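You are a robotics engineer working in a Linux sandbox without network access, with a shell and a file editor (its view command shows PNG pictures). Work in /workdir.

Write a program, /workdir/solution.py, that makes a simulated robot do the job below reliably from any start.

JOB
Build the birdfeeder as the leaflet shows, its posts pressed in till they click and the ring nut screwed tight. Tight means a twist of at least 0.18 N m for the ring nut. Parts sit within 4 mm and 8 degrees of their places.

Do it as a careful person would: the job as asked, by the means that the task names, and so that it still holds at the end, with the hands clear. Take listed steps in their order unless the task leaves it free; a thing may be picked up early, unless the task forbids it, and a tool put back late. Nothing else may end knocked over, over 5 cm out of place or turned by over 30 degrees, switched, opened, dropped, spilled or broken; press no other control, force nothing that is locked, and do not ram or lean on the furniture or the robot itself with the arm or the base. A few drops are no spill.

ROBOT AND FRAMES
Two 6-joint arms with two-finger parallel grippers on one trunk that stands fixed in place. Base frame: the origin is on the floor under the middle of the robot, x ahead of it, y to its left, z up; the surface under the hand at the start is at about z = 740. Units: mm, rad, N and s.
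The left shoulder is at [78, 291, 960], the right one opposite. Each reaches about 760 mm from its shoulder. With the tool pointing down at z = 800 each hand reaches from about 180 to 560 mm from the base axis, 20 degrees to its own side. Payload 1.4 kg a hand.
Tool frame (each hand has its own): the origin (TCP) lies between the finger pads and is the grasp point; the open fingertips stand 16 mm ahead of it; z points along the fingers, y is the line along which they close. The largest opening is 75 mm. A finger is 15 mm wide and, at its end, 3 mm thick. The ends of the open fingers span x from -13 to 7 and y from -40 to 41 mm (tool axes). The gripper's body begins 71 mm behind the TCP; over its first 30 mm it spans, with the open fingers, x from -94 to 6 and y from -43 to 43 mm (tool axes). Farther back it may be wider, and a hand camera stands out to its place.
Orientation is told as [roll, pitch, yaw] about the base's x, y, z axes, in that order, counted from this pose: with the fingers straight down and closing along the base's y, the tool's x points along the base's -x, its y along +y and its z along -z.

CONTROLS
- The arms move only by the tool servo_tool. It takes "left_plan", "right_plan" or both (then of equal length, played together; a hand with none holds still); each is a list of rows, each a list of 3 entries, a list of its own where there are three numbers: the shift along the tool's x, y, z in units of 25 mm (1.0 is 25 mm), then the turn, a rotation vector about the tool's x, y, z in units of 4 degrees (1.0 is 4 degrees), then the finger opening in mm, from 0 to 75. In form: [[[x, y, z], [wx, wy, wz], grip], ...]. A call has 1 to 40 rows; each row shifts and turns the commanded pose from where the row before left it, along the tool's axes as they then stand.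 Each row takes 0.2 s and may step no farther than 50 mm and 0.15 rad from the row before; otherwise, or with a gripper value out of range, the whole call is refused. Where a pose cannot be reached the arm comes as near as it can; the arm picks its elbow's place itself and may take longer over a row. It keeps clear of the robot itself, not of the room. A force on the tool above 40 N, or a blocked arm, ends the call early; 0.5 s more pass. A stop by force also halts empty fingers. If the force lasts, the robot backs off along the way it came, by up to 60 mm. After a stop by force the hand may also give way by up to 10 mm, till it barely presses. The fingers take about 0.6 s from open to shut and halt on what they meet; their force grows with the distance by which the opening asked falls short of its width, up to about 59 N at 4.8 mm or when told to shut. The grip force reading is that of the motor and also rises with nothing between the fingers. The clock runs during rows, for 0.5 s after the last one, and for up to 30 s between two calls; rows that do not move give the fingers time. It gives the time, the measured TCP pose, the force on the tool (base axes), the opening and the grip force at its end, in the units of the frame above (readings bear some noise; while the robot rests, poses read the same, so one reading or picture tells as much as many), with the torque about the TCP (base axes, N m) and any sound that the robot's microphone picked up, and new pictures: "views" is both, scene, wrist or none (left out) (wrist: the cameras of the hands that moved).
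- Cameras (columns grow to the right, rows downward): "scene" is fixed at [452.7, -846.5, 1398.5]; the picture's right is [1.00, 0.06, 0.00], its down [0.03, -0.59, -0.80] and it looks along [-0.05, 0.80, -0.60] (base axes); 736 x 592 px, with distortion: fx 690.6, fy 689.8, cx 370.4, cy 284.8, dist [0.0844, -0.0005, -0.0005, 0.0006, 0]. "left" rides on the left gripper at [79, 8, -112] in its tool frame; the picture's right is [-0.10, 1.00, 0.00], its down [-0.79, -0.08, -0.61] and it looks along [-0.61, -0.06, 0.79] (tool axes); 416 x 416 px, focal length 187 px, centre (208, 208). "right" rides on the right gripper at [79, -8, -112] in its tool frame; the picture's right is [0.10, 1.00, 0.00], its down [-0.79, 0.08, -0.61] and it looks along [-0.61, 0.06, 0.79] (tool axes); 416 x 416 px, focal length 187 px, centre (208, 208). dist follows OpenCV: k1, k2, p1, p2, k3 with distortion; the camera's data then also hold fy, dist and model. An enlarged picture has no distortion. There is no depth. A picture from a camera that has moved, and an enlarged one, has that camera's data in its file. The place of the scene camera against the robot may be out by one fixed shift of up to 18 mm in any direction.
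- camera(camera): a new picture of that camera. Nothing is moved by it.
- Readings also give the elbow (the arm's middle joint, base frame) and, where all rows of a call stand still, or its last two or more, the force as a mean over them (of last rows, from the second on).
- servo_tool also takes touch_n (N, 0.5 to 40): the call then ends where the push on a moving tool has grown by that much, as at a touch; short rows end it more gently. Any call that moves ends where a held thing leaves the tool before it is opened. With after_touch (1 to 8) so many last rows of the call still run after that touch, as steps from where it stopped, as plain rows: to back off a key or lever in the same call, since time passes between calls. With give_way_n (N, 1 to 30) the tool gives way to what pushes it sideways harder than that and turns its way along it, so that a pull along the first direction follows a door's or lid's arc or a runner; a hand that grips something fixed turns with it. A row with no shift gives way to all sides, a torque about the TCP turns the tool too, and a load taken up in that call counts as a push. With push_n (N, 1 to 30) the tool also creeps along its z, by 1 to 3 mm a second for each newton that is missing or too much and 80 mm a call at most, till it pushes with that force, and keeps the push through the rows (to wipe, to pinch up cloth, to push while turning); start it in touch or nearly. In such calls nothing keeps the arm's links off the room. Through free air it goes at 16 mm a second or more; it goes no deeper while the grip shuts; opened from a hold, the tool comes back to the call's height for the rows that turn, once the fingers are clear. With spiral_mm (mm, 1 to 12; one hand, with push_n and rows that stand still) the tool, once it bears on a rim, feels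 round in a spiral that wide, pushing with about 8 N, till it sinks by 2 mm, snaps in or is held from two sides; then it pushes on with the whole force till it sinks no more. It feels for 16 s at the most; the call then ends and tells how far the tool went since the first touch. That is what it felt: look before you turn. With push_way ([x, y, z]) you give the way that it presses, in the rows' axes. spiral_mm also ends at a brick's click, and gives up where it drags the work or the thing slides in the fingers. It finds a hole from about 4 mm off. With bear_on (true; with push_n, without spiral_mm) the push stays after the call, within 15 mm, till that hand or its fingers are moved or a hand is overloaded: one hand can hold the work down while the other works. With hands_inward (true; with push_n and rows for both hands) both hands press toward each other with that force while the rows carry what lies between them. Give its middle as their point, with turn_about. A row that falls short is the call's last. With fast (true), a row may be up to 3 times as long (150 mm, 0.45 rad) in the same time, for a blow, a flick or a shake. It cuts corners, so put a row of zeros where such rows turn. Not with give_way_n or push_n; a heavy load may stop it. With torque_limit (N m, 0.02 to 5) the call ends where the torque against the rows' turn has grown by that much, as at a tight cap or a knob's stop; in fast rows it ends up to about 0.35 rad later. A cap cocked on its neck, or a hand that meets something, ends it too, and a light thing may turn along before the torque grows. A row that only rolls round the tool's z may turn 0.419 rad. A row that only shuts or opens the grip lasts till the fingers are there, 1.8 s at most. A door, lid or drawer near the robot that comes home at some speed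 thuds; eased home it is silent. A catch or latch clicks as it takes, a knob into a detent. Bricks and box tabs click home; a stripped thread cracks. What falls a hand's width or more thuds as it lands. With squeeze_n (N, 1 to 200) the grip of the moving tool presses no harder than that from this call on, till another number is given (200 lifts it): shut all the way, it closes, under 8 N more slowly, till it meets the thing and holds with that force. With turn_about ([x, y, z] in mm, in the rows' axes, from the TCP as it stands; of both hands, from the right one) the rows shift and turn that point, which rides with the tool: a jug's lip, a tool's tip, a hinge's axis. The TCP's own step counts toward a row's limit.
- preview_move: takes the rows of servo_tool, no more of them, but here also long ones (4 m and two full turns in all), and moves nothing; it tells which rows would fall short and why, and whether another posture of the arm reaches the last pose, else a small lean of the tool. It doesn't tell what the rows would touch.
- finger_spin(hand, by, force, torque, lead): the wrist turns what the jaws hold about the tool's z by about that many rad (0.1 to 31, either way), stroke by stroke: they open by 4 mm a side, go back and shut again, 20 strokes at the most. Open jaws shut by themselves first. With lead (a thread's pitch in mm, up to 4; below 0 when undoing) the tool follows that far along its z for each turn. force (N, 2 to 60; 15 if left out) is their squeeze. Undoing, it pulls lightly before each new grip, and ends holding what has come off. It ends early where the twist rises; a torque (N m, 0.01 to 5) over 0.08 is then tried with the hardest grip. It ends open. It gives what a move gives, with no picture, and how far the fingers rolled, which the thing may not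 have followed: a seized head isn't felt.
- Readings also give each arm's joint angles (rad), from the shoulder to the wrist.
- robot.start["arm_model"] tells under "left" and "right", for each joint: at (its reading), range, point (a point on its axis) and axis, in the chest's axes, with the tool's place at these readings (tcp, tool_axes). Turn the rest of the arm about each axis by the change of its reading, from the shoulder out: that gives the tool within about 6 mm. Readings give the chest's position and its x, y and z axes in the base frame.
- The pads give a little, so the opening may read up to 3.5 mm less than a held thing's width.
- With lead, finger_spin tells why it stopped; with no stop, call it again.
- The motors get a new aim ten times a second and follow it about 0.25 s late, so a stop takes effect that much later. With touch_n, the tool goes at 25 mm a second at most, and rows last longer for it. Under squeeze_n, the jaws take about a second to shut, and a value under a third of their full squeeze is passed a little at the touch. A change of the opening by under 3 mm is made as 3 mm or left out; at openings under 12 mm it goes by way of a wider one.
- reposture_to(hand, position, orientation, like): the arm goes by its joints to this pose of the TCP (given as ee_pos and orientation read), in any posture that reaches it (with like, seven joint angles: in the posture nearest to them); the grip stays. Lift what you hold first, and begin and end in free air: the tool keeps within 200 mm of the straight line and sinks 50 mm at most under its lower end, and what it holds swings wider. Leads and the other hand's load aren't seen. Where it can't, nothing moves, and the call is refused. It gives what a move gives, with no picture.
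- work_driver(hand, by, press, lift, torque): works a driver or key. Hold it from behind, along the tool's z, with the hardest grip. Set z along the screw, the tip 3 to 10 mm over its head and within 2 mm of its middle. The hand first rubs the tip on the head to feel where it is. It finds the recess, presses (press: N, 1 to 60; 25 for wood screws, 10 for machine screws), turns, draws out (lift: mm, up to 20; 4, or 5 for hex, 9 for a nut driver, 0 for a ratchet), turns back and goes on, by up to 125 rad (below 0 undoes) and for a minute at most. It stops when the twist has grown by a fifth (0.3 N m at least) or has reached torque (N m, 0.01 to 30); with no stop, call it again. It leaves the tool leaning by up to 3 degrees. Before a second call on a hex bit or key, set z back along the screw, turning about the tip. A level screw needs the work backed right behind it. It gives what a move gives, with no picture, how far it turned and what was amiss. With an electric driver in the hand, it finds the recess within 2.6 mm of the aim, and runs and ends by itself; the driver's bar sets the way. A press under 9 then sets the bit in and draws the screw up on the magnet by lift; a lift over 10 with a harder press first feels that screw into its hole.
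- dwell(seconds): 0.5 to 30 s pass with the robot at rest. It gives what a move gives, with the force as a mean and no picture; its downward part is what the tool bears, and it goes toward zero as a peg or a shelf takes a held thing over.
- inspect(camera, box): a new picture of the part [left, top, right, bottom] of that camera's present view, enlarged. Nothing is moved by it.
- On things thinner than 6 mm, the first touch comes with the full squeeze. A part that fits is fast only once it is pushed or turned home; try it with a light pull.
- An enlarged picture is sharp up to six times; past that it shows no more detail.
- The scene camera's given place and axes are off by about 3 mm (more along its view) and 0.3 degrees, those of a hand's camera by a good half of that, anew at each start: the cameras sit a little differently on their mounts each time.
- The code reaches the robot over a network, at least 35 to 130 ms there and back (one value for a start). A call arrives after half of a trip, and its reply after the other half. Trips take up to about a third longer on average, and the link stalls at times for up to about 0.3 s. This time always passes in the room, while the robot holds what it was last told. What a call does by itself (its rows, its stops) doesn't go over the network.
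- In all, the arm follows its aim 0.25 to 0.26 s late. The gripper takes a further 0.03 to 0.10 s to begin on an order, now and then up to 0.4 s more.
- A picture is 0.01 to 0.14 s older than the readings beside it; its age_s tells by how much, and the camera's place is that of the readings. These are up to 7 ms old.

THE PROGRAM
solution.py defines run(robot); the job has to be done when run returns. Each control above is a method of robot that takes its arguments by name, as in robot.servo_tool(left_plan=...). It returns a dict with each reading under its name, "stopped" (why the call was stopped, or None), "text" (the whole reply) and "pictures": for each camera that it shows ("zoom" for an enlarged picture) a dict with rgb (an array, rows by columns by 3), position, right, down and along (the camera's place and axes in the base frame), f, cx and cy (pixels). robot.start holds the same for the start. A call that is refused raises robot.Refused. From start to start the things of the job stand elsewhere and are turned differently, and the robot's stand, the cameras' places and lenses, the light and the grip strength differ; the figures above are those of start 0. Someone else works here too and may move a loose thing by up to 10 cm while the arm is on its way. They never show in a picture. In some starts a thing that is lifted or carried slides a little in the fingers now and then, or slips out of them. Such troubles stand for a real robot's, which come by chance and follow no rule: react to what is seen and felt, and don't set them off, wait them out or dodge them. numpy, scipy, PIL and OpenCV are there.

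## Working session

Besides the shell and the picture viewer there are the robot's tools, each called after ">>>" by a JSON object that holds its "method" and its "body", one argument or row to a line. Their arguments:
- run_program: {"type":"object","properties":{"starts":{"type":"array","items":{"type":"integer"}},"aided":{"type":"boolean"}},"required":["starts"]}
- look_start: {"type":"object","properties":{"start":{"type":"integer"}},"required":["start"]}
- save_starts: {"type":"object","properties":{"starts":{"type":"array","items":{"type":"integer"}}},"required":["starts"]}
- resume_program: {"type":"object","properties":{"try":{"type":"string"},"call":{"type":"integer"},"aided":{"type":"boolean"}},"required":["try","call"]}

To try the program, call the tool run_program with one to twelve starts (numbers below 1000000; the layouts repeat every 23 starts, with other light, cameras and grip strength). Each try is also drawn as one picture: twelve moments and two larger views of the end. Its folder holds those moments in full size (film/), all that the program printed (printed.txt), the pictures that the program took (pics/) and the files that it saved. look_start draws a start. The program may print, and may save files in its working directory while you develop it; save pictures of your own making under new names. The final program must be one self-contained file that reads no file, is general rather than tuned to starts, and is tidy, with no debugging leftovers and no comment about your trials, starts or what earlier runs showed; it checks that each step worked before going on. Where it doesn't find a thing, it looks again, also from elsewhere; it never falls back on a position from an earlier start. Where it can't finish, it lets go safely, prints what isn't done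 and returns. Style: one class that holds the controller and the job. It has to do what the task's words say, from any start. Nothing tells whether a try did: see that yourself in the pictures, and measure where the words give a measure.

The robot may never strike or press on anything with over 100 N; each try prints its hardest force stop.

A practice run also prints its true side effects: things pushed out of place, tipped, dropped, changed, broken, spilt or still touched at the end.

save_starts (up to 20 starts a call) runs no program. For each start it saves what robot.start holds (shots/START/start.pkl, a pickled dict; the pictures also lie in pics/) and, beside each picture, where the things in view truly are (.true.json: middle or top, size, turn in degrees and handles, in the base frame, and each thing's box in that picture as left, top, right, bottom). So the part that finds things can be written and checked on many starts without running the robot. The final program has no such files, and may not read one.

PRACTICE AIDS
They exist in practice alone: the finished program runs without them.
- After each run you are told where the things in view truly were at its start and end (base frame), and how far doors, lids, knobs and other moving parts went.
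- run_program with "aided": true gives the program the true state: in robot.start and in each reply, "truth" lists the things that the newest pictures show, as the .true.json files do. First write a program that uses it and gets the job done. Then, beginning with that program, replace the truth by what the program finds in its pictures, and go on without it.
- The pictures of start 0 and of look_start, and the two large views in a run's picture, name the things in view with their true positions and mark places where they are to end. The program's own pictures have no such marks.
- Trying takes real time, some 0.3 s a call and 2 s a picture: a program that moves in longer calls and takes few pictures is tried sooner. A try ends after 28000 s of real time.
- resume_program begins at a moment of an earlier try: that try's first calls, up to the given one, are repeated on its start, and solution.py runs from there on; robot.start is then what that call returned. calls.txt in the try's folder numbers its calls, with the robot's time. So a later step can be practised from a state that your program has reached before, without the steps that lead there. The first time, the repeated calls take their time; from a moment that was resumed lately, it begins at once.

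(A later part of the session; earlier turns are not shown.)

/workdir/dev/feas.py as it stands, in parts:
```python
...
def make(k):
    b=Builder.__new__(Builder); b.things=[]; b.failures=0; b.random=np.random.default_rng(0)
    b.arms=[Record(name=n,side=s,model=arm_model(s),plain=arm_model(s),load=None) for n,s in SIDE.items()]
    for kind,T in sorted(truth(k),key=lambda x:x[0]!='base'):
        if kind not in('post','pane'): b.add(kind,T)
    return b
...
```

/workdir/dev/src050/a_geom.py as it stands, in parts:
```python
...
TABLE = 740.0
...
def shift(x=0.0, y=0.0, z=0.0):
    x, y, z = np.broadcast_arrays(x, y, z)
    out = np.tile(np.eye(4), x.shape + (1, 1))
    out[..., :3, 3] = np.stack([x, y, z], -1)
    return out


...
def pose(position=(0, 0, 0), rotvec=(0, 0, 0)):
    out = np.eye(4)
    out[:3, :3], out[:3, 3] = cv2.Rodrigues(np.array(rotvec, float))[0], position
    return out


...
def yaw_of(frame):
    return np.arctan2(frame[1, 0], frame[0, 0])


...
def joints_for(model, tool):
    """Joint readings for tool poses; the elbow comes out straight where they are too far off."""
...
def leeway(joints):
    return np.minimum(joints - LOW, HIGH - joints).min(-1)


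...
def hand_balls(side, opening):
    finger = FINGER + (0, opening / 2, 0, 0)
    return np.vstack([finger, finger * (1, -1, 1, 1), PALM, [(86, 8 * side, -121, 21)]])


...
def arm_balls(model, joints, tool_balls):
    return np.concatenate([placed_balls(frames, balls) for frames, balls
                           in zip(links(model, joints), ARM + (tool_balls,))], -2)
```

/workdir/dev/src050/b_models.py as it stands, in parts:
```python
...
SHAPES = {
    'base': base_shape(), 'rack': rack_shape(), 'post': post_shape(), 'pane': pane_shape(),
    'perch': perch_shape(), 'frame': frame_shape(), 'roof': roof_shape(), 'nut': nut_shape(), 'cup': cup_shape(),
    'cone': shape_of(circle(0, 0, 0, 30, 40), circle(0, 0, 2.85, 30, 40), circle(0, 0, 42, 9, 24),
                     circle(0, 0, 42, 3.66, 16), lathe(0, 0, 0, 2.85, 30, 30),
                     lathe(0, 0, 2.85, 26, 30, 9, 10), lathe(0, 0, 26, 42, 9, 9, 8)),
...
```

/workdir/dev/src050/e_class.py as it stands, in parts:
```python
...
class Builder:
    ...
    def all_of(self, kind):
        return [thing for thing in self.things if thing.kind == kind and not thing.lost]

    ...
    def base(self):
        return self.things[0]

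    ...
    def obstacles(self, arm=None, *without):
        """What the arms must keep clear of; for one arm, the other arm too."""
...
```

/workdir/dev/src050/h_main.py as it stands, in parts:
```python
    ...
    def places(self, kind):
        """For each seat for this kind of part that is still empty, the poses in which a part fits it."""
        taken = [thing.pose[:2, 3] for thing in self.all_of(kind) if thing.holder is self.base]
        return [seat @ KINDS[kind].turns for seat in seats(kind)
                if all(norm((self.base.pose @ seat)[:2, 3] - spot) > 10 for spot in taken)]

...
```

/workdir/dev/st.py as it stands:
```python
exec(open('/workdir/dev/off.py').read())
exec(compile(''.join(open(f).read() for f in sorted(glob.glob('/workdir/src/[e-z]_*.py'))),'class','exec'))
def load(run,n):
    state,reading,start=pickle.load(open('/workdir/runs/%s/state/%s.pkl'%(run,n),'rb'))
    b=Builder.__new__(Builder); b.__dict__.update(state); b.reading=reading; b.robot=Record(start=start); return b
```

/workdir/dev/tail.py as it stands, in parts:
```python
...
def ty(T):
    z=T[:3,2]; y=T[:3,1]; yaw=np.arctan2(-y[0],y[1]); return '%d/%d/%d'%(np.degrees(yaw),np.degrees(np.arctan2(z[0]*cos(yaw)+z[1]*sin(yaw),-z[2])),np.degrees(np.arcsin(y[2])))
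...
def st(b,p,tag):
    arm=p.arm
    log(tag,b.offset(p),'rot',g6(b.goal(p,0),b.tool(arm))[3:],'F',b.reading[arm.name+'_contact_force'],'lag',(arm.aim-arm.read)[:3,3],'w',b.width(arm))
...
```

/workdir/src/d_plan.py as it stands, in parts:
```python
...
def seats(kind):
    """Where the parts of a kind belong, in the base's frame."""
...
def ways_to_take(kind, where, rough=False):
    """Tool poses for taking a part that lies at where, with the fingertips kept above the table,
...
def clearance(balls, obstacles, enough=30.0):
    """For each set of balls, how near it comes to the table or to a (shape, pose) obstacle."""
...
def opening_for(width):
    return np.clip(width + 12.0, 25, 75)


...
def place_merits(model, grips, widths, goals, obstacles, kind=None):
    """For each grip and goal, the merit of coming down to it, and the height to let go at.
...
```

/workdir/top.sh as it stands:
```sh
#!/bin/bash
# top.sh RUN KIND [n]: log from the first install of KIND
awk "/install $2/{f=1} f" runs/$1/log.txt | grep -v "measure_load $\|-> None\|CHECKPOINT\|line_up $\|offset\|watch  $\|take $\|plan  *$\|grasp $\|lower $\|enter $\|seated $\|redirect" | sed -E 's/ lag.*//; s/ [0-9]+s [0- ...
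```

```bash
cd /workdir && ls shots | tr '\n' ' '; cat feas.sh; cat dev/off.py; ls dev; sed -n 1,60p dev/feas.py 2>/dev/null | cut -c1-220
```

```text
0 1 10 11 2 23 24 25 26 27 28 29 3 30 31 32 33 34 4 46 47 48 49 5 50 51 52 53 6 7 8 9 export OMP_NUM_THREADS=1; (python3 dev/feas.py 0 1 2 3 4 5 > /tmp/f1.txt &  python3 dev/feas.py 6 7 8 9 10 11 > /tmp/f2.txt; wait); cat /tmp/f1.txt /tmp/f2.txt | cut -d'|' -f$1 | cut -c1-330
import sys,json,glob,time,pickle
for f in sorted(glob.glob('/workdir/src/[a-d]_*.py')): exec(compile(open(f).read(),f,'exec'))
SIDE={'left':1,'right':-1}
np.set_printoptions(precision=2,suppress=True,linewidth=170)
def truth(k):
    T={}
    for f in sorted(glob.glob(f'/workdir/shots/{k}/pics/*.true.json')):
        for t in json.load(open(f))['things']: T[(t['name'],tuple(t['centre']))]=t
    return from_truth(T.values())
def from_truth(L):
    W=[]
    for t in L:
        kind=t['name'].split()[-1]; x,y,_=t['centre']; a=radians(t['yaw'])
        if kind=='post':
            rack=shift(x,y,TABLE)@about(2,a+pi/2)@shift(0,-105); W.append(('rack',rack))
            for kk in RACK_PLACES: W+=[(kk,rack@p) for p in RACK_PLACES[kk]]
        elif kind!='pane' and kind in SHAPES: W.append((kind,shift(x,y,TABLE)@about(2,a)))
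    return W
def ty(T):
    z=T[:3,2]; y=T[:3,1]; yaw=np.arctan2(-y[0],y[1]); return '%d/%d'%(np.degrees(yaw),np.degrees(np.arctan2(z[0]*cos(yaw)+z[1]*sin(yaw),-z[2])))
def draw(v,items,scale=2,obstacles=()):
    im=cv2.resize(v.rgb[...,::-1],None,fx=scale,fy=scale,interpolation=cv2.INTER_CUBIC)
    for sh,T in items:
        P,uv,n=samples(v,sh,T,obstacles)
        if not len(P): continue
        d,w=nearest_edges(v,uv,n,2)
        for p,dd,ww in zip((uv+0.5)*scale-0.5,d,w):
            cv2.circle(im,tuple(np.round(p*16).astype(int).tolist()),18,(255,255,0) if abs(dd)<1.2 and ww>0.2 else (255,0,255),-1,cv2.LINE_AA,4)
    return im
def campose(p):
    T=np.eye(4); T[:3,:3]=Rotation.from_matrix(np.array([p['right'],p['down'],p['along']],float).T).as_matrix(); T[:3,3]=p['position']; return T
def toolpose(r,h):
    T=np.eye(4); T[:3,:3]=Rotation.from_euler('xyz',r[h+'_orientation']).as_matrix(); T[:3,3]=r[h+'_ee_pos']; return T@about(1,pi)
sys.path.insert(0,'/workdir'); from mont import mont
NOB=np.zeros((0,4))
def start_views(k):
    s=pickle.load(open(f'/workdir/shots/{k}/start.pkl','rb')); out=[]
    for h in SIDE:
        p=s['pictures'][h]; v=view_of(p,campose(p),placed_balls(toolpose(s,h),hand_balls(SIDE[h],75))); v.hand=h; v.mount=inv(toolpose(s,h))@v.camera; v.k=k
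        v.truth=json.load(open(f'/workdir/shots/{k}/pics/000_{h}.true.json'))['things']; out.append(v)
    return out
SHOTS=sorted(int(f.split('/')[-1]) for f in glob.glob('/workdir/shots/*'))
def bundle(fn,par,obs,free=None,iters=3,reach=2.5,spread=(50,50,50,30,30,30),sd=5):
    """obs: list of [views,T]; refines dims and poses"""
    par=dict(par); keys=free or list(par); p0=np.array([par[k] for k in keys],float); T0=[o[1] for o in obs]; Wp=1/np.r_[spread[:3],radians(spread[3:])]
    for it in range(iters):
        sh=fn(**par); data=[]
        for k,(vs,T) in enumerate(obs):
            for v in vs:
                P,uv,n=samples(v,sh,T)
                if len(P)<3: continue
                allp=outline(sh,carry(inv(T),v.camera[:3,3]))[0]; idx=norm(P[:,None]-allp,axis=2).argmin(1)
                d,w=nearest_edges(v,uv,n,reach); data.append((k,v,idx,uv+d[:,None]*n,n,w))
        def res(p,xs):
            s=fn(**{**par,**dict(zip(keys,p))}); out=[]
            for k,v,idx,tg,n,w in data:
                T=nudged(obs[k][1],xs[k],obs[k][1][:3,3]); P=outline(s,carry(inv(T),v.camera[:3,3]))[0][idx]
                out.append(((tg-pixels(v,carry(T,P)))*n).sum(1))
            return np.concatenate(out)
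        p=np.array([par[k] for k in keys],float); xs=np.zeros((len(obs),6)); W=np.concatenate([d[5] for d in data]); own=np.concatenate([[d[0]]*len(d[2]) for d in data])
        for inner in range(3):
            r=res(p,xs); J=np.zeros((len(r),len(p)+6*len(obs)))
            for i in range(len(p)):
                q=p.copy(); q[i]+=1e-3; J[:,i]=(res(q,xs)-r)/1e-3
            for i in range(6):
                x=xs.copy(); x[:,i]+=1e-4; J[np.arange(len(r)),len(p)+6*own+i]=(res(p,x)-r)/1e-4
            w=W/(1+(r/(reach*0.3))**2)**2; pr=np.r_[np.full(len(p),1/sd**2),np.tile(Wp**2,len(obs))]; dev=np.r_[p-p0,np.ravel([gap(a,o[1])+x for a,o,x in zip(T0,obs,xs)])]
            H=J.T@(J*w[:,None])+np.diag(pr); dx=-np.linalg.solve(H,J.T@(w*r)+pr*dev); p+=dx[:len(p)]; xs+=dx[len(p):].reshape(-1,6)
        par.update(zip(keys,p))
        for k in range(len(obs)): obs[k][1]=nudged(obs[k][1],xs[k],obs[k][1][:3,3])
    e=np.sqrt(np.diag(inv(H)))[:len(p)]*0.4
    print('rms %.2f in %.2f'%(np.sqrt((w*r*r).sum()/w.sum()),(np.abs(r)<1).mean()),' '.join('%s=%.2f(%.2f)'%(k,par[k],x) for k,x in zip(keys,e)))
    return par
def loadv(d,camera=None,balls=NOB):
    v=view_of(dict(rgb=cv2.imdecode(d['png'],1),f=d['f'],cx=d['centre'][0]+.5,cy=d['centre'][1]+.5),d['camera'] if camera is None else camera,balls); v.__dict__.update({k:x for k,x in d.items() if k not in('png','camera','f','centre','balls')}); return v
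def saved(pattern,minq=0,minn=0):
    out=[]
    for f in sorted(glob.glob('/workdir/runs/'+pattern+'.pkl')):
        d=pickle.load(open(f,'rb'))
        if d['quality']>=minq and d['count']>=minn: v=loadv(d,balls=d['balls']); v.file=f; out.append(v)
    return out
def crop(v,sh,T,size=380,obstacles=()):
    uv=pixels(v,carry(T,np.vstack(hulls(sh)))).clip(0,len(v.rgb)); c=(uv.min(0)+uv.max(0))/2; half=np.ptp(uv,axis=0).max()/2+8; s=size/2/half
    M=np.array([[s,0,size/2-s*c[0]],[0,s,size/2-s*c[1]]]); im=cv2.warpAffine(v.rgb[...,::-1],M,(size,size),flags=cv2.INTER_CUBIC)
    P,uv,n=samples(v,sh,T,obstacles)
    if not len(P): return im
    d,w=nearest_edges(v,uv,n,2)
    for p,dd,ww in zip(uv*s+M[:,2],d,w): cv2.circle(im,tuple(np.round(p*16).astype(int).tolist()),16,(255,255,0) if abs(dd)<1.2 and ww>0.2 else (255,0,255),-1,cv2.LINE_AA,4)
    return im
def refit(kind,fn,par,V,free=None,spread=(8,8,3,1,1,8),n=4,**k):
    o=[]
    for v in V:
        r=fit([v],fn(**par),v.pose,spread,search=6,reaches=FAR); o.append([[v],r.pose])
    par=bundle(fn,par,o,free,spread=spread,**k); print([round(fit(x[0],fn(**par),x[1],spread).quality,2) for x in o])
    return [crop(x[0][0],fn(**par),x[1]) for x in o[:n]]
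def scatter(sets,xl,yl,size=250):
    im=np.full((size,size,3),255,np.uint8); f=lambda x,y:(int((x/xl+1)*size/2),int((1-y/yl)*size/2))
    for g in np.arange(-100,101,10): cv2.line(im,f(g,-yl),f(g,yl),(0,0,0) if g==0 else (220,)*3); cv2.line(im,f(-xl,g),f(xl,g),(0,0,0) if g==0 else (220,)*3)
    for (X,Y),c in zip(sets,((255,0,0),(0,0,255),(0,150,0))):
        for x,y in zip(X,Y): cv2.circle(im,f(x,y),2,c,-1)
    return cv2.copyMakeBorder(im,2,2,2,2,0)
def pairs(kind,runs='*',minq=0.6,every=1):
    o=[]
    for f in sorted(glob.glob('/workdir/runs/%s/v/*measure_load_%s_0.pkl'%(runs,kind)))[::every]:
        a,b=(pickle.load(open(x,'rb')) for x in (f,f.replace('_0.pkl','_1.pkl')))
        if a['quality']>=minq: o.append([[loadv(x,balls=x['balls']) for x in (a,b)],a['pose']])
    return o
def pic(f):
    d=json.load(open(f[:-4]+'.json')); d['rgb']=cv2.imread(f)[...,::-1].copy(); return view_of(d,campose(d),NOB)
ed.py
feas.py
gs.py
k0.py
kin.py
lib0.py
mc.py
models.py
ms.py
off.py
rall.py
replay.py
rp.py
rv.py
src048
src049
src050
src_pre11
st.py
tail.py
vis.py
x_body.py
x_collect.py
x_hyst.py
x_ins.py
x_job.py
x_nut.py
x_nut2.py
x_nut3.py
x_nut4.py
x_nut5.py
x_nut6.py
x_peck.py
x_post.py
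x_stiff.py
x_survey.py
x_under.py
exec(open('/workdir/dev/st.py').read())
def make(k):
    b=Builder.__new__(Builder); b.things=[]; b.failures=0; b.random=np.random.default_rng(0)
    b.arms=[Record(name=n,side=s,model=arm_model(s),plain=arm_model(s),load=None) for n,s in SIDE.items()]
    for kind,T in sorted(truth(k),key=lambda x:x[0]!='base'):
        if kind not in('post','pane'): b.add(kind,T)
    return b
def dry(b,kinds=KINDS):
    out=[]
    for kind in kinds:
        o=kind; t0=time.time()
        while b.places(kind) and any(t.holder is not b.base for t in b.all_of(kind)):
            try: p=b.choose(kind)
            except RuntimeError as e: o+=' FAIL'; break
            o+=' %s%s%d'%('R' if p.relay else '',p.arm.name[0],p.value)
            p.thing.pose,p.thing.holder=b.base.pose@p.place,None if p.relay else b.base
        out.append(o+' (%.0fs)'%(time.time()-t0))
    return ' | '.join(out)
if __name__=='__main__':
    for k in map(int,sys.argv[1:]):
        b=make(k); print(k,dry(b),'stroke',[len(widest_stroke(a.model,carry(b.base.pose,(0,0,WASHER_TOP)),b.obstacles())[1]) for a in b.arms],flush=True)
```

```bash
cd /workdir && cat > /tmp/r2.py <<'E'
exec(open('/workdir/dev/feas.py').read().split("if __name__")[0])
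for k in list(range(12))+list(range(23,35)):
    b=make(k); B=b.base.pose
    ways=ways_to_take('perch',shift(400,0,TABLE))
    out=[]
    for turns in b.places('perch'):
        g=B@turns
        if g[0,0,3]<B[0,3]+70: continue
        for a in b.arms:
            tools=g[None]@ways.grips[:,None]
            q=joints_for(a.model,tools); v=place_merits(a.model,ways.grips,ways.widths,g,[(SHAPES['base'],B)]+[(SHAPES[kk],B@s) for kk in('post','pane') for s in seats(kk)],'perch')[0]
            if np.isfinite(v).any():
                i,j=np.unravel_index(v.argmax(),v.shape); out.append('%s seat %s v%.1f elbow %.2f %s x%.0f'%(a.name[0],g[0,:2,3].round(),v[i,j],q[i,j,2],ty(tools[i,j]),ways.grips[i][0,3]))
    nut=b.all_of('nut')
    print(k,B[:2,3].round(),'yaw %.0f'%np.degrees(yaw_of(B)),'nut',nut[0].pose[:2,3].round() if nut else None,out)
E
python3 /tmp/r2.py
```

```text
0 [435. 100.] yaw -90 nut None ['l seat [542. 100.] v5.7 elbow 1.22 -90/54 x-45', 'r seat [542. 100.] v4.6 elbow 0.98 90/54 x-45']
1 [513.  71.] yaw -102 nut None ['r seat [618.  49.] v4.3 elbow 0.80 78/54 x-45']
2 [464. 138.] yaw 79 nut None ['r seat [569. 118.] v4.3 elbow 1.02 78/55 x-45']
3 [440.   4.] yaw 178 nut None ['l seat [547.   0.] v5.2 elbow 1.10 -92/54 x-45', 'r seat [547.   0.] v5.2 elbow 1.24 87/54 x-45']
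4 [453. 140.] yaw -83 nut None ['l seat [559. 153.] v5.7 elbow 1.26 -83/54 x-45']
5 [430.  62.] yaw 95 nut None ['l seat [537.  71.] v5.7 elbow 1.44 -85/54 x-45', 'r seat [537.  71.] v4.8 elbow 0.93 95/54 x-45']
6 [479. -10.] yaw 91 nut None ['l seat [586.  -8.] v4.7 elbow 0.79 -89/54 x-45', 'r seat [586.  -8.] v3.4 elbow 0.68 90/54 x-45']
7 [350.  23.] yaw -91 nut None ['l seat [457.  21.] v6.3 elbow 1.77 -91/54 x-45', 'r seat [457.  21.] v6.0 elbow 1.77 89/54 x-45']
8 [450.  31.] yaw -98 nut None ['l seat [556.  16.] v3.6 elbow 0.68 -98/54 x-45', 'r seat [556.  16.] v5.1 elbow 1.33 82/54 x-45']
9 [418. -60.] yaw 175 nut None ['l seat [525. -69.] v5.0 elbow 1.06 -95/55 x-45', 'r seat [525. -69.] v5.8 elbow 1.52 84/55 x-45']
10 [364.  47.] yaw -92 nut None ['l seat [471.  43.] v6.2 elbow 1.67 -92/54 x-45', 'r seat [471.  43.] v5.7 elbow 1.68 88/54 x-45']
11 [415.   9.] yaw -89 nut None ['l seat [522.  11.] v5.5 elbow 1.41 -89/54 x-45', 'r seat [522.  11.] v5.4 elbow 1.33 91/54 x-45']
23 [435. 100.] yaw -90 nut None ['l seat [542. 100.] v5.7 elbow 1.22 -90/54 x-45', 'r seat [542. 100.] v4.6 elbow 0.98 90/54 x-45']
24 [513.  71.] yaw -102 nut None ['r seat [618.  49.] v4.3 elbow 0.80 78/54 x-45']
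25 [464. 138.] yaw 79 nut None ['r seat [569. 118.] v4.3 elbow 1.02 78/55 x-45']
26 [440.   4.] yaw 178 nut None ['l seat [547.   0.] v5.2 elbow 1.10 -92/54 x-45', 'r seat [547.   0.] v5.2 elbow 1.24 87/54 x-45']
27 [453. 140.] yaw -83 nut None ['l seat [559. 153.] v5.7 elbow 1.26 -83/54 x-45']
28 [430.  62.] yaw 95 nut None ['l seat [537.  71.] v5.7 elbow 1.44 -85/54 x-45', 'r seat [537.  71.] v4.8 elbow 0.93 95/54 x-45']
29 [479. -10.] yaw 91 nut None ['l seat [586.  -8.] v4.7 elbow 0.79 -89/54 x-45', 'r seat [586.  -8.] v3.4 elbow 0.68 90/54 x-45']
30 [350.  23.] yaw -91 nut None ['l seat [457.  21.] v6.3 elbow 1.77 -91/54 x-45', 'r seat [457.  21.] v6.0 elbow 1.77 89/54 x-45']
31 [450.  31.] yaw -98 nut None ['l seat [556.  16.] v3.6 elbow 0.68 -98/54 x-45', 'r seat [556.  16.] v5.1 elbow 1.33 82/54 x-45']
32 [418. -60.] yaw 175 nut None ['l seat [525. -69.] v5.0 elbow 1.06 -95/55 x-45', 'r seat [525. -69.] v5.8 elbow 1.52 84/55 x-45']
33 [364.  47.] yaw -92 nut None ['l seat [471.  43.] v6.2 elbow 1.67 -92/54 x-45', 'r seat [471.  43.] v5.7 elbow 1.68 88/54 x-45']
34 [415.   9.] yaw -89 nut None ['l seat [522.  11.] v5.5 elbow 1.41 -89/54 x-45', 'r seat [522.  11.] v5.4 elbow 1.33 91/54 x-45']
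```

```bash
cd /workdir && ./top.sh 050_start25 perch 2000 150 | awk -F'[][]' '$2>765' | grep -v "step<enter\|glide<enter\|reply\|seen None" | head -70
```

```text
[766] glide<reach [-0.8 -4.0 35.7] rot [-0.2 -0.8 -0.4] F [-0.1, 0.4, -1.4]
[766] install perch
[766] find_base right
[768] fit find_base base q0.8 738 [-1.9 0.6 -0.6 0.0 0.0 0.2]
[768] -> True
[771] fit fit_feeder base q0.8 269 [2.4 -1.3 0.5 -0.0 0.1 -0.2]
[771] NO EYE 0
[772] fit fit_feeder base q0.8 87 [0.0 -0.0 0.1 0.0 -0.0 0.]
[773] step<line_up [0.0 -0.3 27.1] rot [0.0 -0.4 0.1] F [1.9, -0.8, 1.3]
[774] fit fit_feeder base q0.8 87 [0.0 0.4 -0.5 0.0 0. 0.0]
[776] fit fit_feeder base q0.7 79 [-0.5 0.1 -0.9 0.0 0.0 0.0]
[779] fit fit_feeder base q0.8 87 [0.0 0.0 -0.0 0. 0.0 -0.]
[782] fit fit_feeder base q0.8 85 [-0.0 -0.1 -0.1 0. 0.0 0.0]
[785] fit fit_feeder base q0.8 86 [-0.0 0.1 -0.2 0. 0.0 0.0]
[788] fit fit_feeder base q0.8 84 [0.0 0.0 0.2 0. 0.0 0.0]
[791] fit fit_feeder base q0.8 86 [-0.2 -0.5 -0.1 0.0 0.0 0.0]
[794] fit fit_feeder base q0.8 86 [0.0 0.0 0.0 0.0 0. 0.0]
[797] fit fit_feeder base q0.8 82 [-0.0 -0.0 0.2 0.0 0.0 -0.0]
[800] fit fit_feeder base q0.8 86 [0.2 -0.0 0.1 0.0 0.0 0.0]
[803] fit fit_feeder base q0.8 80 [-0.2 0.0 -0.2 0.0 0.0 -0.0]
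[806] fit fit_feeder base q0.8 87 [-0.0 -0.2 -0. 0. 0.0 -0.]
[809] fit fit_feeder base q0.8 85 [-0.0 0.0 -0.0 0.0 0.0 0.]
[812] fit fit_feeder base q0.8 85 [0.0 0.0 -0.0 0. 0.0 0.]
[815] fit fit_feeder base q0.8 86 [-0.1 0.0 -0.1 0.0 -0.0 -0.0]
[818] fit fit_feeder base q0.8 85 [-0.0 -0.3 0.0 0.0 -0. -0.]
[821] fit fit_feeder base q0.8 83 [-0.0 0.2 -0.3 0.0 0.0 -0.0]
[824] fit fit_feeder base q0.8 85 [-0.2 0.1 0.1 0. 0.0 -0.]
[827] fit fit_feeder base q0.8 86 [0.1 0.4 0.0 0.0 -0. -0.0]
[830] fit fit_feeder base q0.9 87 [0.2 -0.7 0.6 0.0 -0.0 0.0]
[832] glide<lower [1.7 2.1 8.6] rot [0.3 -0.2 -0.0] F [4.5, 0.1, 2.6]
[834] glide<lower [1.3 2.4 8.3] rot [0.3 -0.2 -0.1] F [2.1, 0.5, 2.7]
[836] glide<lower [1.7 2.6 5.4] rot [0.3 -0.2 -0.1] F [6.6, -0.8, 17.9]
[838] glide<lower [1.7 2.8 4.9] rot [0.5 0.0 -0.2] F [7.0, -1.4, 19.2]
[840] glide<lower [1.3 3.5 7.6] rot [0.6 0.2 -0.3] F [0.8, -0.5, 3.9]
[842] glide<lower [2.8 3.6 7.8] rot [0.7 0. -0.0] F [-1.1, 1.0, 3.4]
[843] lower RAISED the perch does not slide home
[843] install RAISED the perch does not slide home
[845] TROUBLE the perch does not slide home []
[846] glide<reach [3.5 6.7 30.7] rot [1.2 0.4 -0.2] F [-0.3, 0.1, -1.8]
[846] install perch
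[846] find_base right
[848] fit find_base base q0.8 723 [-2.8 2.2 -0.9 0.0 -0.0 0.4]
[848] -> True
[848] hand_over 
[850] plan perch
[850] no plan
[850] hand_over RAISED the other hand cannot take the perch
[850] install RAISED the other hand cannot take the perch
[852] TROUBLE the other hand cannot take the perch []
[852] install perch
[852] find_base right
[855] fit find_base base q0.8 610 [0.9 -0.7 -0.1 0.0 -0.1 -0.0]
[855] -> True
[855] hand_over 
[857] plan perch
[857] no plan
[857] hand_over RAISED the other hand cannot take the perch
[857] install RAISED the other hand cannot take the perch
[859] TROUBLE the other hand cannot take the perch []
[859] install perch
[859] find_base right
[860] glide<travel [-3.6 7.7 -10.1] rot [1.4 0.9 -0.0] F [-2.3, 4.5, -1.0]
[863] fit find_base base q0.8 677 [0.2 0.0 -0.8 0.0 -0.0 -0.0]
[863] -> True
[863] hand_over 
[866] plan perch
[866] no plan
[866] hand_over RAISED the other hand cannot take the perch
[866] install RAISED the other hand cannot take the perch
[868] TROUBLE the other hand cannot take the perch []
```

```bash
cd /workdir && grep -l "set_down" runs/*/log.txt | tr '\n' ' '; echo; grep -l "hand_over" runs/*/log.txt | tr '\n' ' '; echo; for r in $(grep -l "set_down\|hand_over" runs/*/log.txt); do echo $r; grep "install \|set_down \|hand_over \|RAISED" $r | grep -B1 -A1 "set_down\|hand_over" | cut -c1-90 | head -6; done | head -90
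```

```text
runs/037_start0/log.txt runs/047_start5/log.txt runs/047_start8/log.txt runs/049_start0/log.txt runs/049_start1/log.txt runs/049_start10/log.txt runs/049_start11/log.txt runs/049_start2/log.txt runs/049_start4/log.txt runs/049_start5/log.txt runs/049_start7/log.txt runs/049_start9/log.txt runs/050_start23/log.txt runs/050_start24/log.txt runs/050_start25/log.txt runs/050_start27/log.txt runs/050_start28/log.txt runs/050_start29/log.txt runs/050_start30/log.txt runs/050_start33/log.txt 
runs/049_start10/log.txt runs/050_start25/log.txt runs/050_start33/log.txt 
runs/037_start0/log.txt
[759 1097s 94w] set_down 
[762 1102s 100w]     step<set_down [ 1.05 -0.65  5.07] rot [ 0.01  0.1  -0.23] F [-3.6, 0.
[763 1103s 101w]     step<set_down [-0.26 -0.5   1.31] rot [-0.23  0.26  0.09] F [-2.1, -1
[775 1119s 113w] take RAISED the nut was not gripped well
runs/047_start5/log.txt
[291 433s 657w] install RAISED the base was not where it had been
    (self.set_down if self.task.relay else self.put_in)(self.task)
runs/047_start8/log.txt
[284 446s 496w] install RAISED the cone cannot be seen in the hand
    (self.set_down if self.task.relay else self.put_in)(self.task)
runs/049_start0/log.txt
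[883 1207s 1920w] install nut
[897 1229s 1947w] set_down 
[900 1235s 1956w]     step<set_down [-0.34  0.82  6.19] rot [ 0.42  0.24 -0.14] F [-1.4, 0
[901 1236s 1957w]     step<set_down [0.1  0.37 0.24] rot [ 0.11 -0.37 -0.07] F [2.2, 1.0, 
[904 1239s 1961w] install nut
runs/049_start1/log.txt
[757 987s 1499w] install nut
[769 1006s 1521w] set_down 
[772 1012s 1528w]     step<set_down [0.65 0.08 5.54] rot [-0.01  0.22 -0.12] F [-2.1, 0.4,
[773 1013s 1529w]     step<set_down [0.41 0.15 0.55] rot [-0.03  0.17 -0.  ] F [0.0, -0.1,
[776 1017s 1533w] install nut
--
runs/049_start10/log.txt
[533 782s 1083w] install perch
[547 797s 1100w] hand_over 
[559 819s 1136w] install perch
--
[781 1115s 1591w] install nut
[795 1132s 1616w] set_down 
runs/049_start11/log.txt
[783 1079s 1599w] install nut
[798 1102s 1630w] set_down 
[801 1112s 1641w]     step<set_down [ 0.62 -0.21  6.49] rot [ 0.01 -0.1   0.19] F [1.0, -0
[802 1112s 1642w]     step<set_down [0.03 0.24 0.57] rot [ 0.   -0.09  0.25] F [1.2, 0.0, 
[805 1116s 1646w] install nut
runs/049_start2/log.txt
[896 1513s 2613w] install frame
[974 1739s 3021w] set_down 
[978 1746s 3030w]     step<set_down [0.51 2.86 6.05] rot [ 0.04  0.65 -0.36] F [-0.9, 1.0,
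[979 1746s 3031w]     step<set_down [-0.94 -0.08  0.25] rot [-0.1   0.07 -0.01] F [0.9, 2.
[982 1750s 3034w] install frame
runs/049_start4/log.txt
[871 1150s 1746w] install nut
[883 1171s 1775w] set_down 
[886 1177s 1785w]     step<set_down [-0.   -0.91  6.28] rot [ 0.12 -0.08 -0.11] F [-1.7, -
[887 1178s 1786w]     step<set_down [ 0.37  0.03 -0.63] rot [-0.04  0.27  0.12] F [-2.2, -
[890 1182s 1789w] install nut
runs/049_start5/log.txt
[827 1149s 1720w] install washer
[837 1175s 1786w] set_down 
[841 1184s 1797w]     step<set_down [-0.29  0.67  6.12] rot [ 0.03  0.07 -0.19] F [-0.9, -
[842 1185s 1798w]     step<set_down [0.01 0.63 0.42] rot [ 0.03  0.18 -0.18] F [-0.6, 0.0,
[845 1189s 1802w] install washer
runs/049_start7/log.txt
[843 1149s 1722w] install nut
[857 1172s 1749w] set_down 
[860 1176s 1754w]     step<set_down [-0.25  0.29  5.81] rot [-0.03 -0.34  0.06] F [-0.6, -
[861 1176s 1755w]     step<set_down [ 0.99 -0.76  0.21] rot [ 0.11  0.27 -0.1 ] F [-2.8, 1
[864 1180s 1758w] install nut
runs/049_start9/log.txt
[1027 1555s 2724w] install nut
[1041 1576s 2750w] set_down 
[1044 1583s 2760w]     step<set_down [ 1.08 -2.16  5.78] rot [-0.2   0.33  0.49] F [-2.5, 
[1045 1584s 2761w]     step<set_down [-1.3   0.67  0.28] rot [ 0.02  0.05 -0.06] F [1.6, 0
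[1048 1588s 2765w] install nut
runs/050_start23/log.txt
[861 1204s 2088w] install nut
[873 1224s 2113w] set_down 
[876 1230s 2120w]     step<set_down [0.19 0.02 5.94] rot [ 0.05  0.2  -0.16] F [-1.4, -0.8
[877 1230s 2121w]     step<set_down [0.37 0.49 0.25] rot [0.3  0.05 0.22] F [-0.4, -1.1, 3
[880 1234s 2124w] install nut
runs/050_start24/log.txt
[821 1126s 1938w] install nut
[832 1144s 1958w] set_down 
[835 1151s 1967w]     step<set_down [ 0.32 -1.17  5.17] rot [0.08 0.38 0.2 ] F [-3.1, 0.7,
[836 1152s 1968w]     step<set_down [-0.51  1.28  0.32] rot [ 0.11 -0.01  0.22] F [-2.6, 0
[839 1156s 1972w] install nut
runs/050_start25/log.txt
[846 1089s 1961w] install perch
[848 1092s 1968w] hand_over 
[850 1104s 1985w] hand_over RAISED the other hand cannot take the perch
[850 1104s 1985w] install RAISED the other hand cannot take the perch
[852 1104s 1987w] install perch
[855 1113s 2000w] hand_over 
runs/050_start27/log.txt
[814 1167s 1994w] install nut
[828 1191s 2027w] set_down 
[831 1197s 2035w]     step<set_down [ 0.18 -0.74  5.24] rot [ 0.09  0.26 -0.05] F [0.3, 0.
```

```bash
cd /workdir && for r in 049_start10 050_start33; do echo $r; ./top.sh $r perch 2000 140 | grep -B22 -A16 "hand_over" | grep -v "fit_feeder\|plan perch$" | head -44; done
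```

```text
049_start10
[529] held 10.7 [-0.8 0. -0.5 0. -0. -0.]
[531] reply {'stopped': 'stopped in row 2 (right hand): the held thing left the tool; the commanded pose is now the measured one'} []
[531] take RAISED the perch did not come up with the hand
[531] install RAISED the perch did not come up with the hand
[533] TROUBLE the perch did not come up with the hand []
[533] install perch
[533] search ['base', 'rack', 'perch'] 
[534] scan right ['perch']
[536] identify perch OK s0.6/0.7 q0.7 93 [435.5 -494. 743.3 -85.4 -9.7 10.7]
[536] no plan
[536] no plan
[536] no plan
[536] no plan
[536] no plan
[536] plan right v27.5 [435.4 -494.0] 13/11/0 -> [-9.9 -94.0] -60/69/85 rel 0.0 grip [13.4 -12.0 36.8]
[538] fit measure perch q0.8 108 [0.6 1.0 1.5 -0.8 0.0 0.0]
[541] fit measure perch q0.8 74 [0.1 -0.2 0.3 -0.8 0.2 0.0]
[545] held 11.0 [-0.9 0. -2.5 -0. -0. 0.]
[547] hand_over 
[548] plan left v11.7 [259.3 63.5] -59/35/0 -> [-0. -107.] -91/34/0 rel 0.0 grip [-23.7 -0.0 45.1]
[550] fit measure perch q0.8 67 [2.5 -1.9 0.3 -0.7 -0.2 -1.0]
[553] fit measure perch q0.7 69 [2.8 1.4 -1.1 2.4 -2.3 0.1]
[557] held 12.2 [-1.0 0. -0.8 -0. 0. -0.]
[559] install perch
[559] -> True
[564] eye [24.3 -237.8 121.2] 62/49/0
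[566] seen None [-5.3 -2.5 37.2] rot [3.8 -0.5 0.0] F [-0.1, 1.0, 0.9]
[567] step<line_up [-1.7 0.9 23.4] rot [-0.0 -0.0 0.0] F [0.4, -0.2, 2.1]
050_start33
[564] install perch
[564] search ['base', 'rack', 'perch'] 
[564] no plan
[564] no plan
[564] no plan
[564] no plan
[564] no plan
[564] plan right v26.4 [438.9 -490.2] 2/0/0 -> [-75.4 -100.3] 0/-13/86 rel 0.0 grip [-14.5 -17.9 37.1]
[567] fit measure perch q0.8 93 [-1.3 4.4 -1.0 -1.1 -0.7 0.1]
[570] fit measure perch q0.8 91 [0.4 1.0 -1.9 -1.3 0.0 0.1]
[572] fit measure perch q0.9 94 [0.0 -0.1 -2.3 -0.4 0.1 0.1]
[575] held 11.0 [-1.5 0. -1.1 -0. 0. -0.]
[577] hand_over 
[578] plan left v11.1 [262.6 129.0] 0/35/0 -> [-107. 0.] -2/34/0 rel 0.0 grip [36.1 -0.0 45.1]
[580] fit measure perch q0.9 61 [3.1 0.2 1.4 0.9 -1.7 -0.4]
[583] fit measure perch q0.8 38 [-1.6 -1.7 1.4 -2.6 0.6 -0.2]
[587] held 11.1 [-0.3 0. -0.2 -0. -0. -0.]
[589] install perch
[589] -> True
[594] eye [-263.0 -177.6 217.2] -3/37/0
[596] seen None [-0.7 -3.1 34.0] rot [0.2 0.6 1.0] F [-0.6, 0.4, 0.8]
[597] step<line_up [-0.2 -0.9 25.1] rot [0.0 0.0 -0.2] F [-0.1, 0.0, 2.3]
```

```bash
cd /workdir && ./top.sh 050_start32 nut 40 150; ls runs/050_start32 runs/050_start32/film; grep "identify nut\|CHECKPOINT trouble" runs/050_start32/log.txt | head
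```

```text
[771] install nut
[771] search ['base', 'rack', 'nut'] 
[771] plan nut
[771] no plan
[771] plan nut
[771] no plan
[771] no plan
[771] no plan
[771] install RAISED the nut cannot be brought to its place
[773] TROUBLE the nut cannot be brought to its place []
[773] install nut
[773] search ['base', 'rack', 'nut'] 
[773] plan nut
[773] no plan
[773] plan nut
[773] no plan
[773] no plan
[773] no plan
[773] install RAISED the nut cannot be brought to its place
[775] TROUBLE the nut cannot be brought to its place []
[775] install nut
[775] search ['base', 'rack', 'nut'] 
[775] plan nut
[775] no plan
[775] plan nut
[775] no plan
[775] no plan
[775] no plan
[775] install RAISED the nut cannot be brought to its place
[777] TROUBLE the nut cannot be brought to its place []
[777] install nut
[777] search ['base', 'rack', 'nut'] 
[777] plan nut
[777] no plan
[777] plan nut
[777] no plan
[777] no plan
[777] no plan
[777] install RAISED the nut cannot be brought to its place
[779] TROUBLE the nut cannot be brought to its place []
runs/050_start32:
calls.txt
film
film.png
log.txt
moves.pkl
pics
printed.txt
solution.py
state
v

runs/050_start32/film:
00_0s.png
01_40s.png
02_86s.png
03_131s.png
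04_191s.png
05_278s.png
06_349s.png
07_488s.png
08_675s.png
09_838s.png
10_989s.png
11_1119s.png
[84 170s 190w]   identify nut no s0.54/0.54 q0.25 20 [195.7 385.8 740.1  -2.1  -1.6  91.4]
[98 189s 228w]   identify nut no s0.71/0.74 q0.63 62 [ 271.1  -73.7  750.9   55.4 -103.3  -85.6]
[105 204s 256w]   identify nut OK s0.80/0.77 q0.67 66 [ 269.1  -74.8  751.2   56.5 -105.   -89. ]
[705 1024s 1629w] CHECKPOINT trouble
[771 1107s 1807w] CHECKPOINT trouble
[773 1107s 1809w] CHECKPOINT trouble
[775 1107s 1811w] CHECKPOINT trouble
[777 1107s 1813w] CHECKPOINT trouble
[779 1107s 1815w] CHECKPOINT trouble
[781 1107s 1818w] CHECKPOINT trouble
```

```bash
cd /workdir && cat > /tmp/r3.py <<'E'
exec(open('/workdir/dev/st.py').read())
b=load('050_start32',773)
nut=b.all_of('nut')[0]; print(nut.pose.round(2),b.base.pose[:2,3],np.degrees(yaw_of(b.base.pose)))
ways=ways_to_take('nut',nut.pose,True)
print(len(ways.picks))
for arm in b.arms:
    tools=nut.pose@ways.picks; q=joints_for(arm.model,tools); sp=leeway(q)
    for i in range(len(tools)):
        if sp[i]>0.0:
            op=opening_for(ways.widths[i]); balls=arm_balls(arm.model,q[i:i+1],hand_balls(arm.side,op))
            obs=b.obstacles(None,nut)
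            c=[clearance(balls,[o],30)[0] for o in obs]; names=[([n for n,s in SHAPES.items() if s is o[0]]+['chest'])[0] for o in obs]
            k=int(np.argmin(c)); own=clearance(balls,[(SHAPES['nut'],nut.pose)])[0]
            print(arm.name,ty(tools[i]),'w',ways.widths[i],'spare %.2f'%sp[i],names[k],'%.1f'%c[k],'table %.1f'%clearance(balls,[])[0],'own %.1f'%own)
E
python3 /tmp/r3.py | head -70; cp runs/050_start32/film/11_1119s.png pics/a.png
```

```text
[[ -0.59  -0.19  -0.79 269.1 ]
 [ -0.81   0.07   0.59 -74.76]
 [ -0.06   0.98  -0.19 751.24]
 [  0.     0.     0.     1.  ]] [424.14 -66.19] 173.71569645527248
138
left -36/-11 w 17.7 spare 0.31 roof -30.1 table 13.5 own 6.0
left -36/0 w 17.7 spare 0.68 roof -12.5 table 13.4 own 5.9
left -36/12 w 17.7 spare 1.01 chest -10.1 table 13.7 own 5.9
left -36/24 w 17.7 spare 1.14 chest -26.6 table 13.9 own 5.9
left -36/35 w 17.7 spare 0.93 chest -37.5 table 14.0 own 5.9
left -36/45 w 17.7 spare 0.77 chest -35.4 table 14.0 own 5.9
left -36/54 w 17.7 spare 0.64 chest -23.9 table -3.7 own -3.7
left -36/65 w 17.7 spare 0.42 chest -38.9 table -31.3 own -31.3
left -179/-35 w 28.8 spare 0.37 chest -67.6 table 3.4 own 3.1
left -179/-24 w 28.8 spare 0.31 chest -60.3 table 10.9 own 3.5
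left -179/-11 w 28.8 spare 0.23 chest -42.5 table 10.9 own 4.4
left -179/0 w 28.8 spare 0.15 chest -21.4 table 10.8 own 4.5
left -179/11 w 28.8 spare 0.05 frame -3.7 table 11.1 own 4.4
left 172/-35 w 28.8 spare 0.20 chest -66.6 table 3.4 own 3.4
left 172/-24 w 28.8 spare 0.15 chest -59.2 table 10.9 own 5.8
left 172/-11 w 28.8 spare 0.08 chest -41.5 table 10.9 own 5.9
left 172/0 w 28.8 spare 0.00 chest -24.3 table 10.8 own 6.0
left -52/-11 w 28.8 spare 0.37 roof -22.2 table 10.9 own 5.7
left -52/0 w 28.8 spare 0.74 roof -5.2 table 10.8 own 6.4
left -52/11 w 28.8 spare 1.08 chest -3.0 table 11.1 own 6.4
left -52/24 w 28.8 spare 1.01 chest -15.5 table 11.3 own 6.4
left -52/35 w 28.8 spare 0.79 chest -23.8 table 11.4 own 6.4
left -52/45 w 28.8 spare 0.62 chest -28.4 table 11.4 own 6.5
left -52/54 w 28.8 spare 0.49 chest -17.5 table -6.3 own -6.3
left -52/65 w 28.8 spare 0.16 chest -37.1 table -33.9 own -33.9
left -36/-11 w 28.8 spare 0.42 roof -36.5 table 10.9 own 6.6
left -36/0 w 28.8 spare 0.75 roof -13.2 table 10.8 own 6.6
left -36/12 w 28.8 spare 1.06 chest -26.8 table 11.1 own 6.6
left -36/24 w 28.8 spare 1.04 chest -43.4 table 11.3 own 6.6
left -36/35 w 28.8 spare 0.85 chest -54.4 table 11.4 own 6.6
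left -36/45 w 28.8 spare 0.69 chest -40.9 table 11.4 own 6.6
left -36/54 w 28.8 spare 0.57 chest -33.9 table -6.3 own -6.3
left -36/65 w 28.8 spare 0.37 chest -49.8 table -33.9 own -33.9
left -19/-24 w 28.8 spare 0.14 frame -37.8 table 10.9 own 4.0
left -19/-11 w 28.8 spare 0.50 roof -40.4 table 10.9 own 5.2
left -19/0 w 28.8 spare 0.78 roof -15.9 table 10.8 own 6.5
left -19/12 w 28.8 spare 1.02 chest -34.6 table 11.1 own 6.5
left -19/24 w 28.8 spare 1.10 chest -59.2 table 11.3 own 6.5
left -19/35 w 28.8 spare 0.94 chest -58.7 table 11.4 own 6.6
left -19/45 w 28.8 spare 0.82 chest -49.0 table 11.4 own 6.6
left -19/54 w 28.8 spare 0.73 chest -42.8 table -6.3 own -6.3
left -19/65 w 28.8 spare 0.61 chest -49.9 table -33.9 own -33.9
left -19/78 w 28.8 spare 0.24 chest -80.8 table -69.0 own -69.0
left -7/-24 w 28.8 spare 0.29 frame -49.4 table 10.9 own 0.1
left -7/-11 w 28.8 spare 0.57 roof -43.1 table 10.9 own 1.2
left -7/0 w 28.8 spare 0.80 roof -16.1 table 10.8 own 2.2
left -7/11 w 28.8 spare 0.99 chest -34.6 table 11.1 own 4.1
left -7/24 w 28.8 spare 1.04 chest -59.2 table 11.3 own 4.8
left -7/35 w 28.8 spare 0.99 chest -58.7 table 11.4 own 5.1
left -7/45 w 28.8 spare 0.82 chest -51.5 table 11.4 own 5.0
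left -7/54 w 28.8 spare 0.64 chest -48.6 table -6.3 own -6.3
left -7/65 w 28.8 spare 0.47 chest -53.4 table -33.9 own -33.9
left -7/78 w 28.8 spare 0.25 chest -80.8 table -69.0 own -69.0
left 0/-35 w 28.8 spare 0.16 roof -51.2 table 3.4 own -2.1
left 0/-24 w 28.8 spare 0.39 frame -49.7 table 10.9 own -1.8
left 0/-11 w 28.8 spare 0.63 roof -48.3 table 10.9 own -1.9
left 0/0 w 28.8 spare 0.81 roof -16.8 table 10.8 own -1.1
left 0/12 w 28.8 spare 0.96 chest -34.6 table 11.1 own 1.1
left 0/24 w 28.8 spare 0.89 chest -59.2 table 11.3 own 2.1
left 0/35 w 28.8 spare 0.84 chest -58.7 table 11.4 own 2.6
left 0/45 w 28.8 spare 0.78 chest -52.6 table 11.4 own 2.4
left 0/54 w 28.8 spare 0.60 chest -49.7 table -6.3 own -6.3
left 0/65 w 28.8 spare 0.41 chest -54.4 table -33.9 own -33.9
left 0/78 w 28.8 spare 0.18 chest -82.6 table -69.0 own -69.0
right -36/-35 w 17.7 spare 0.70 roof -45.1 table 6.0 own 5.9Exception ignored on flushing sys.stdout:
BrokenPipeError: [Errno 32] Broken pipe
```

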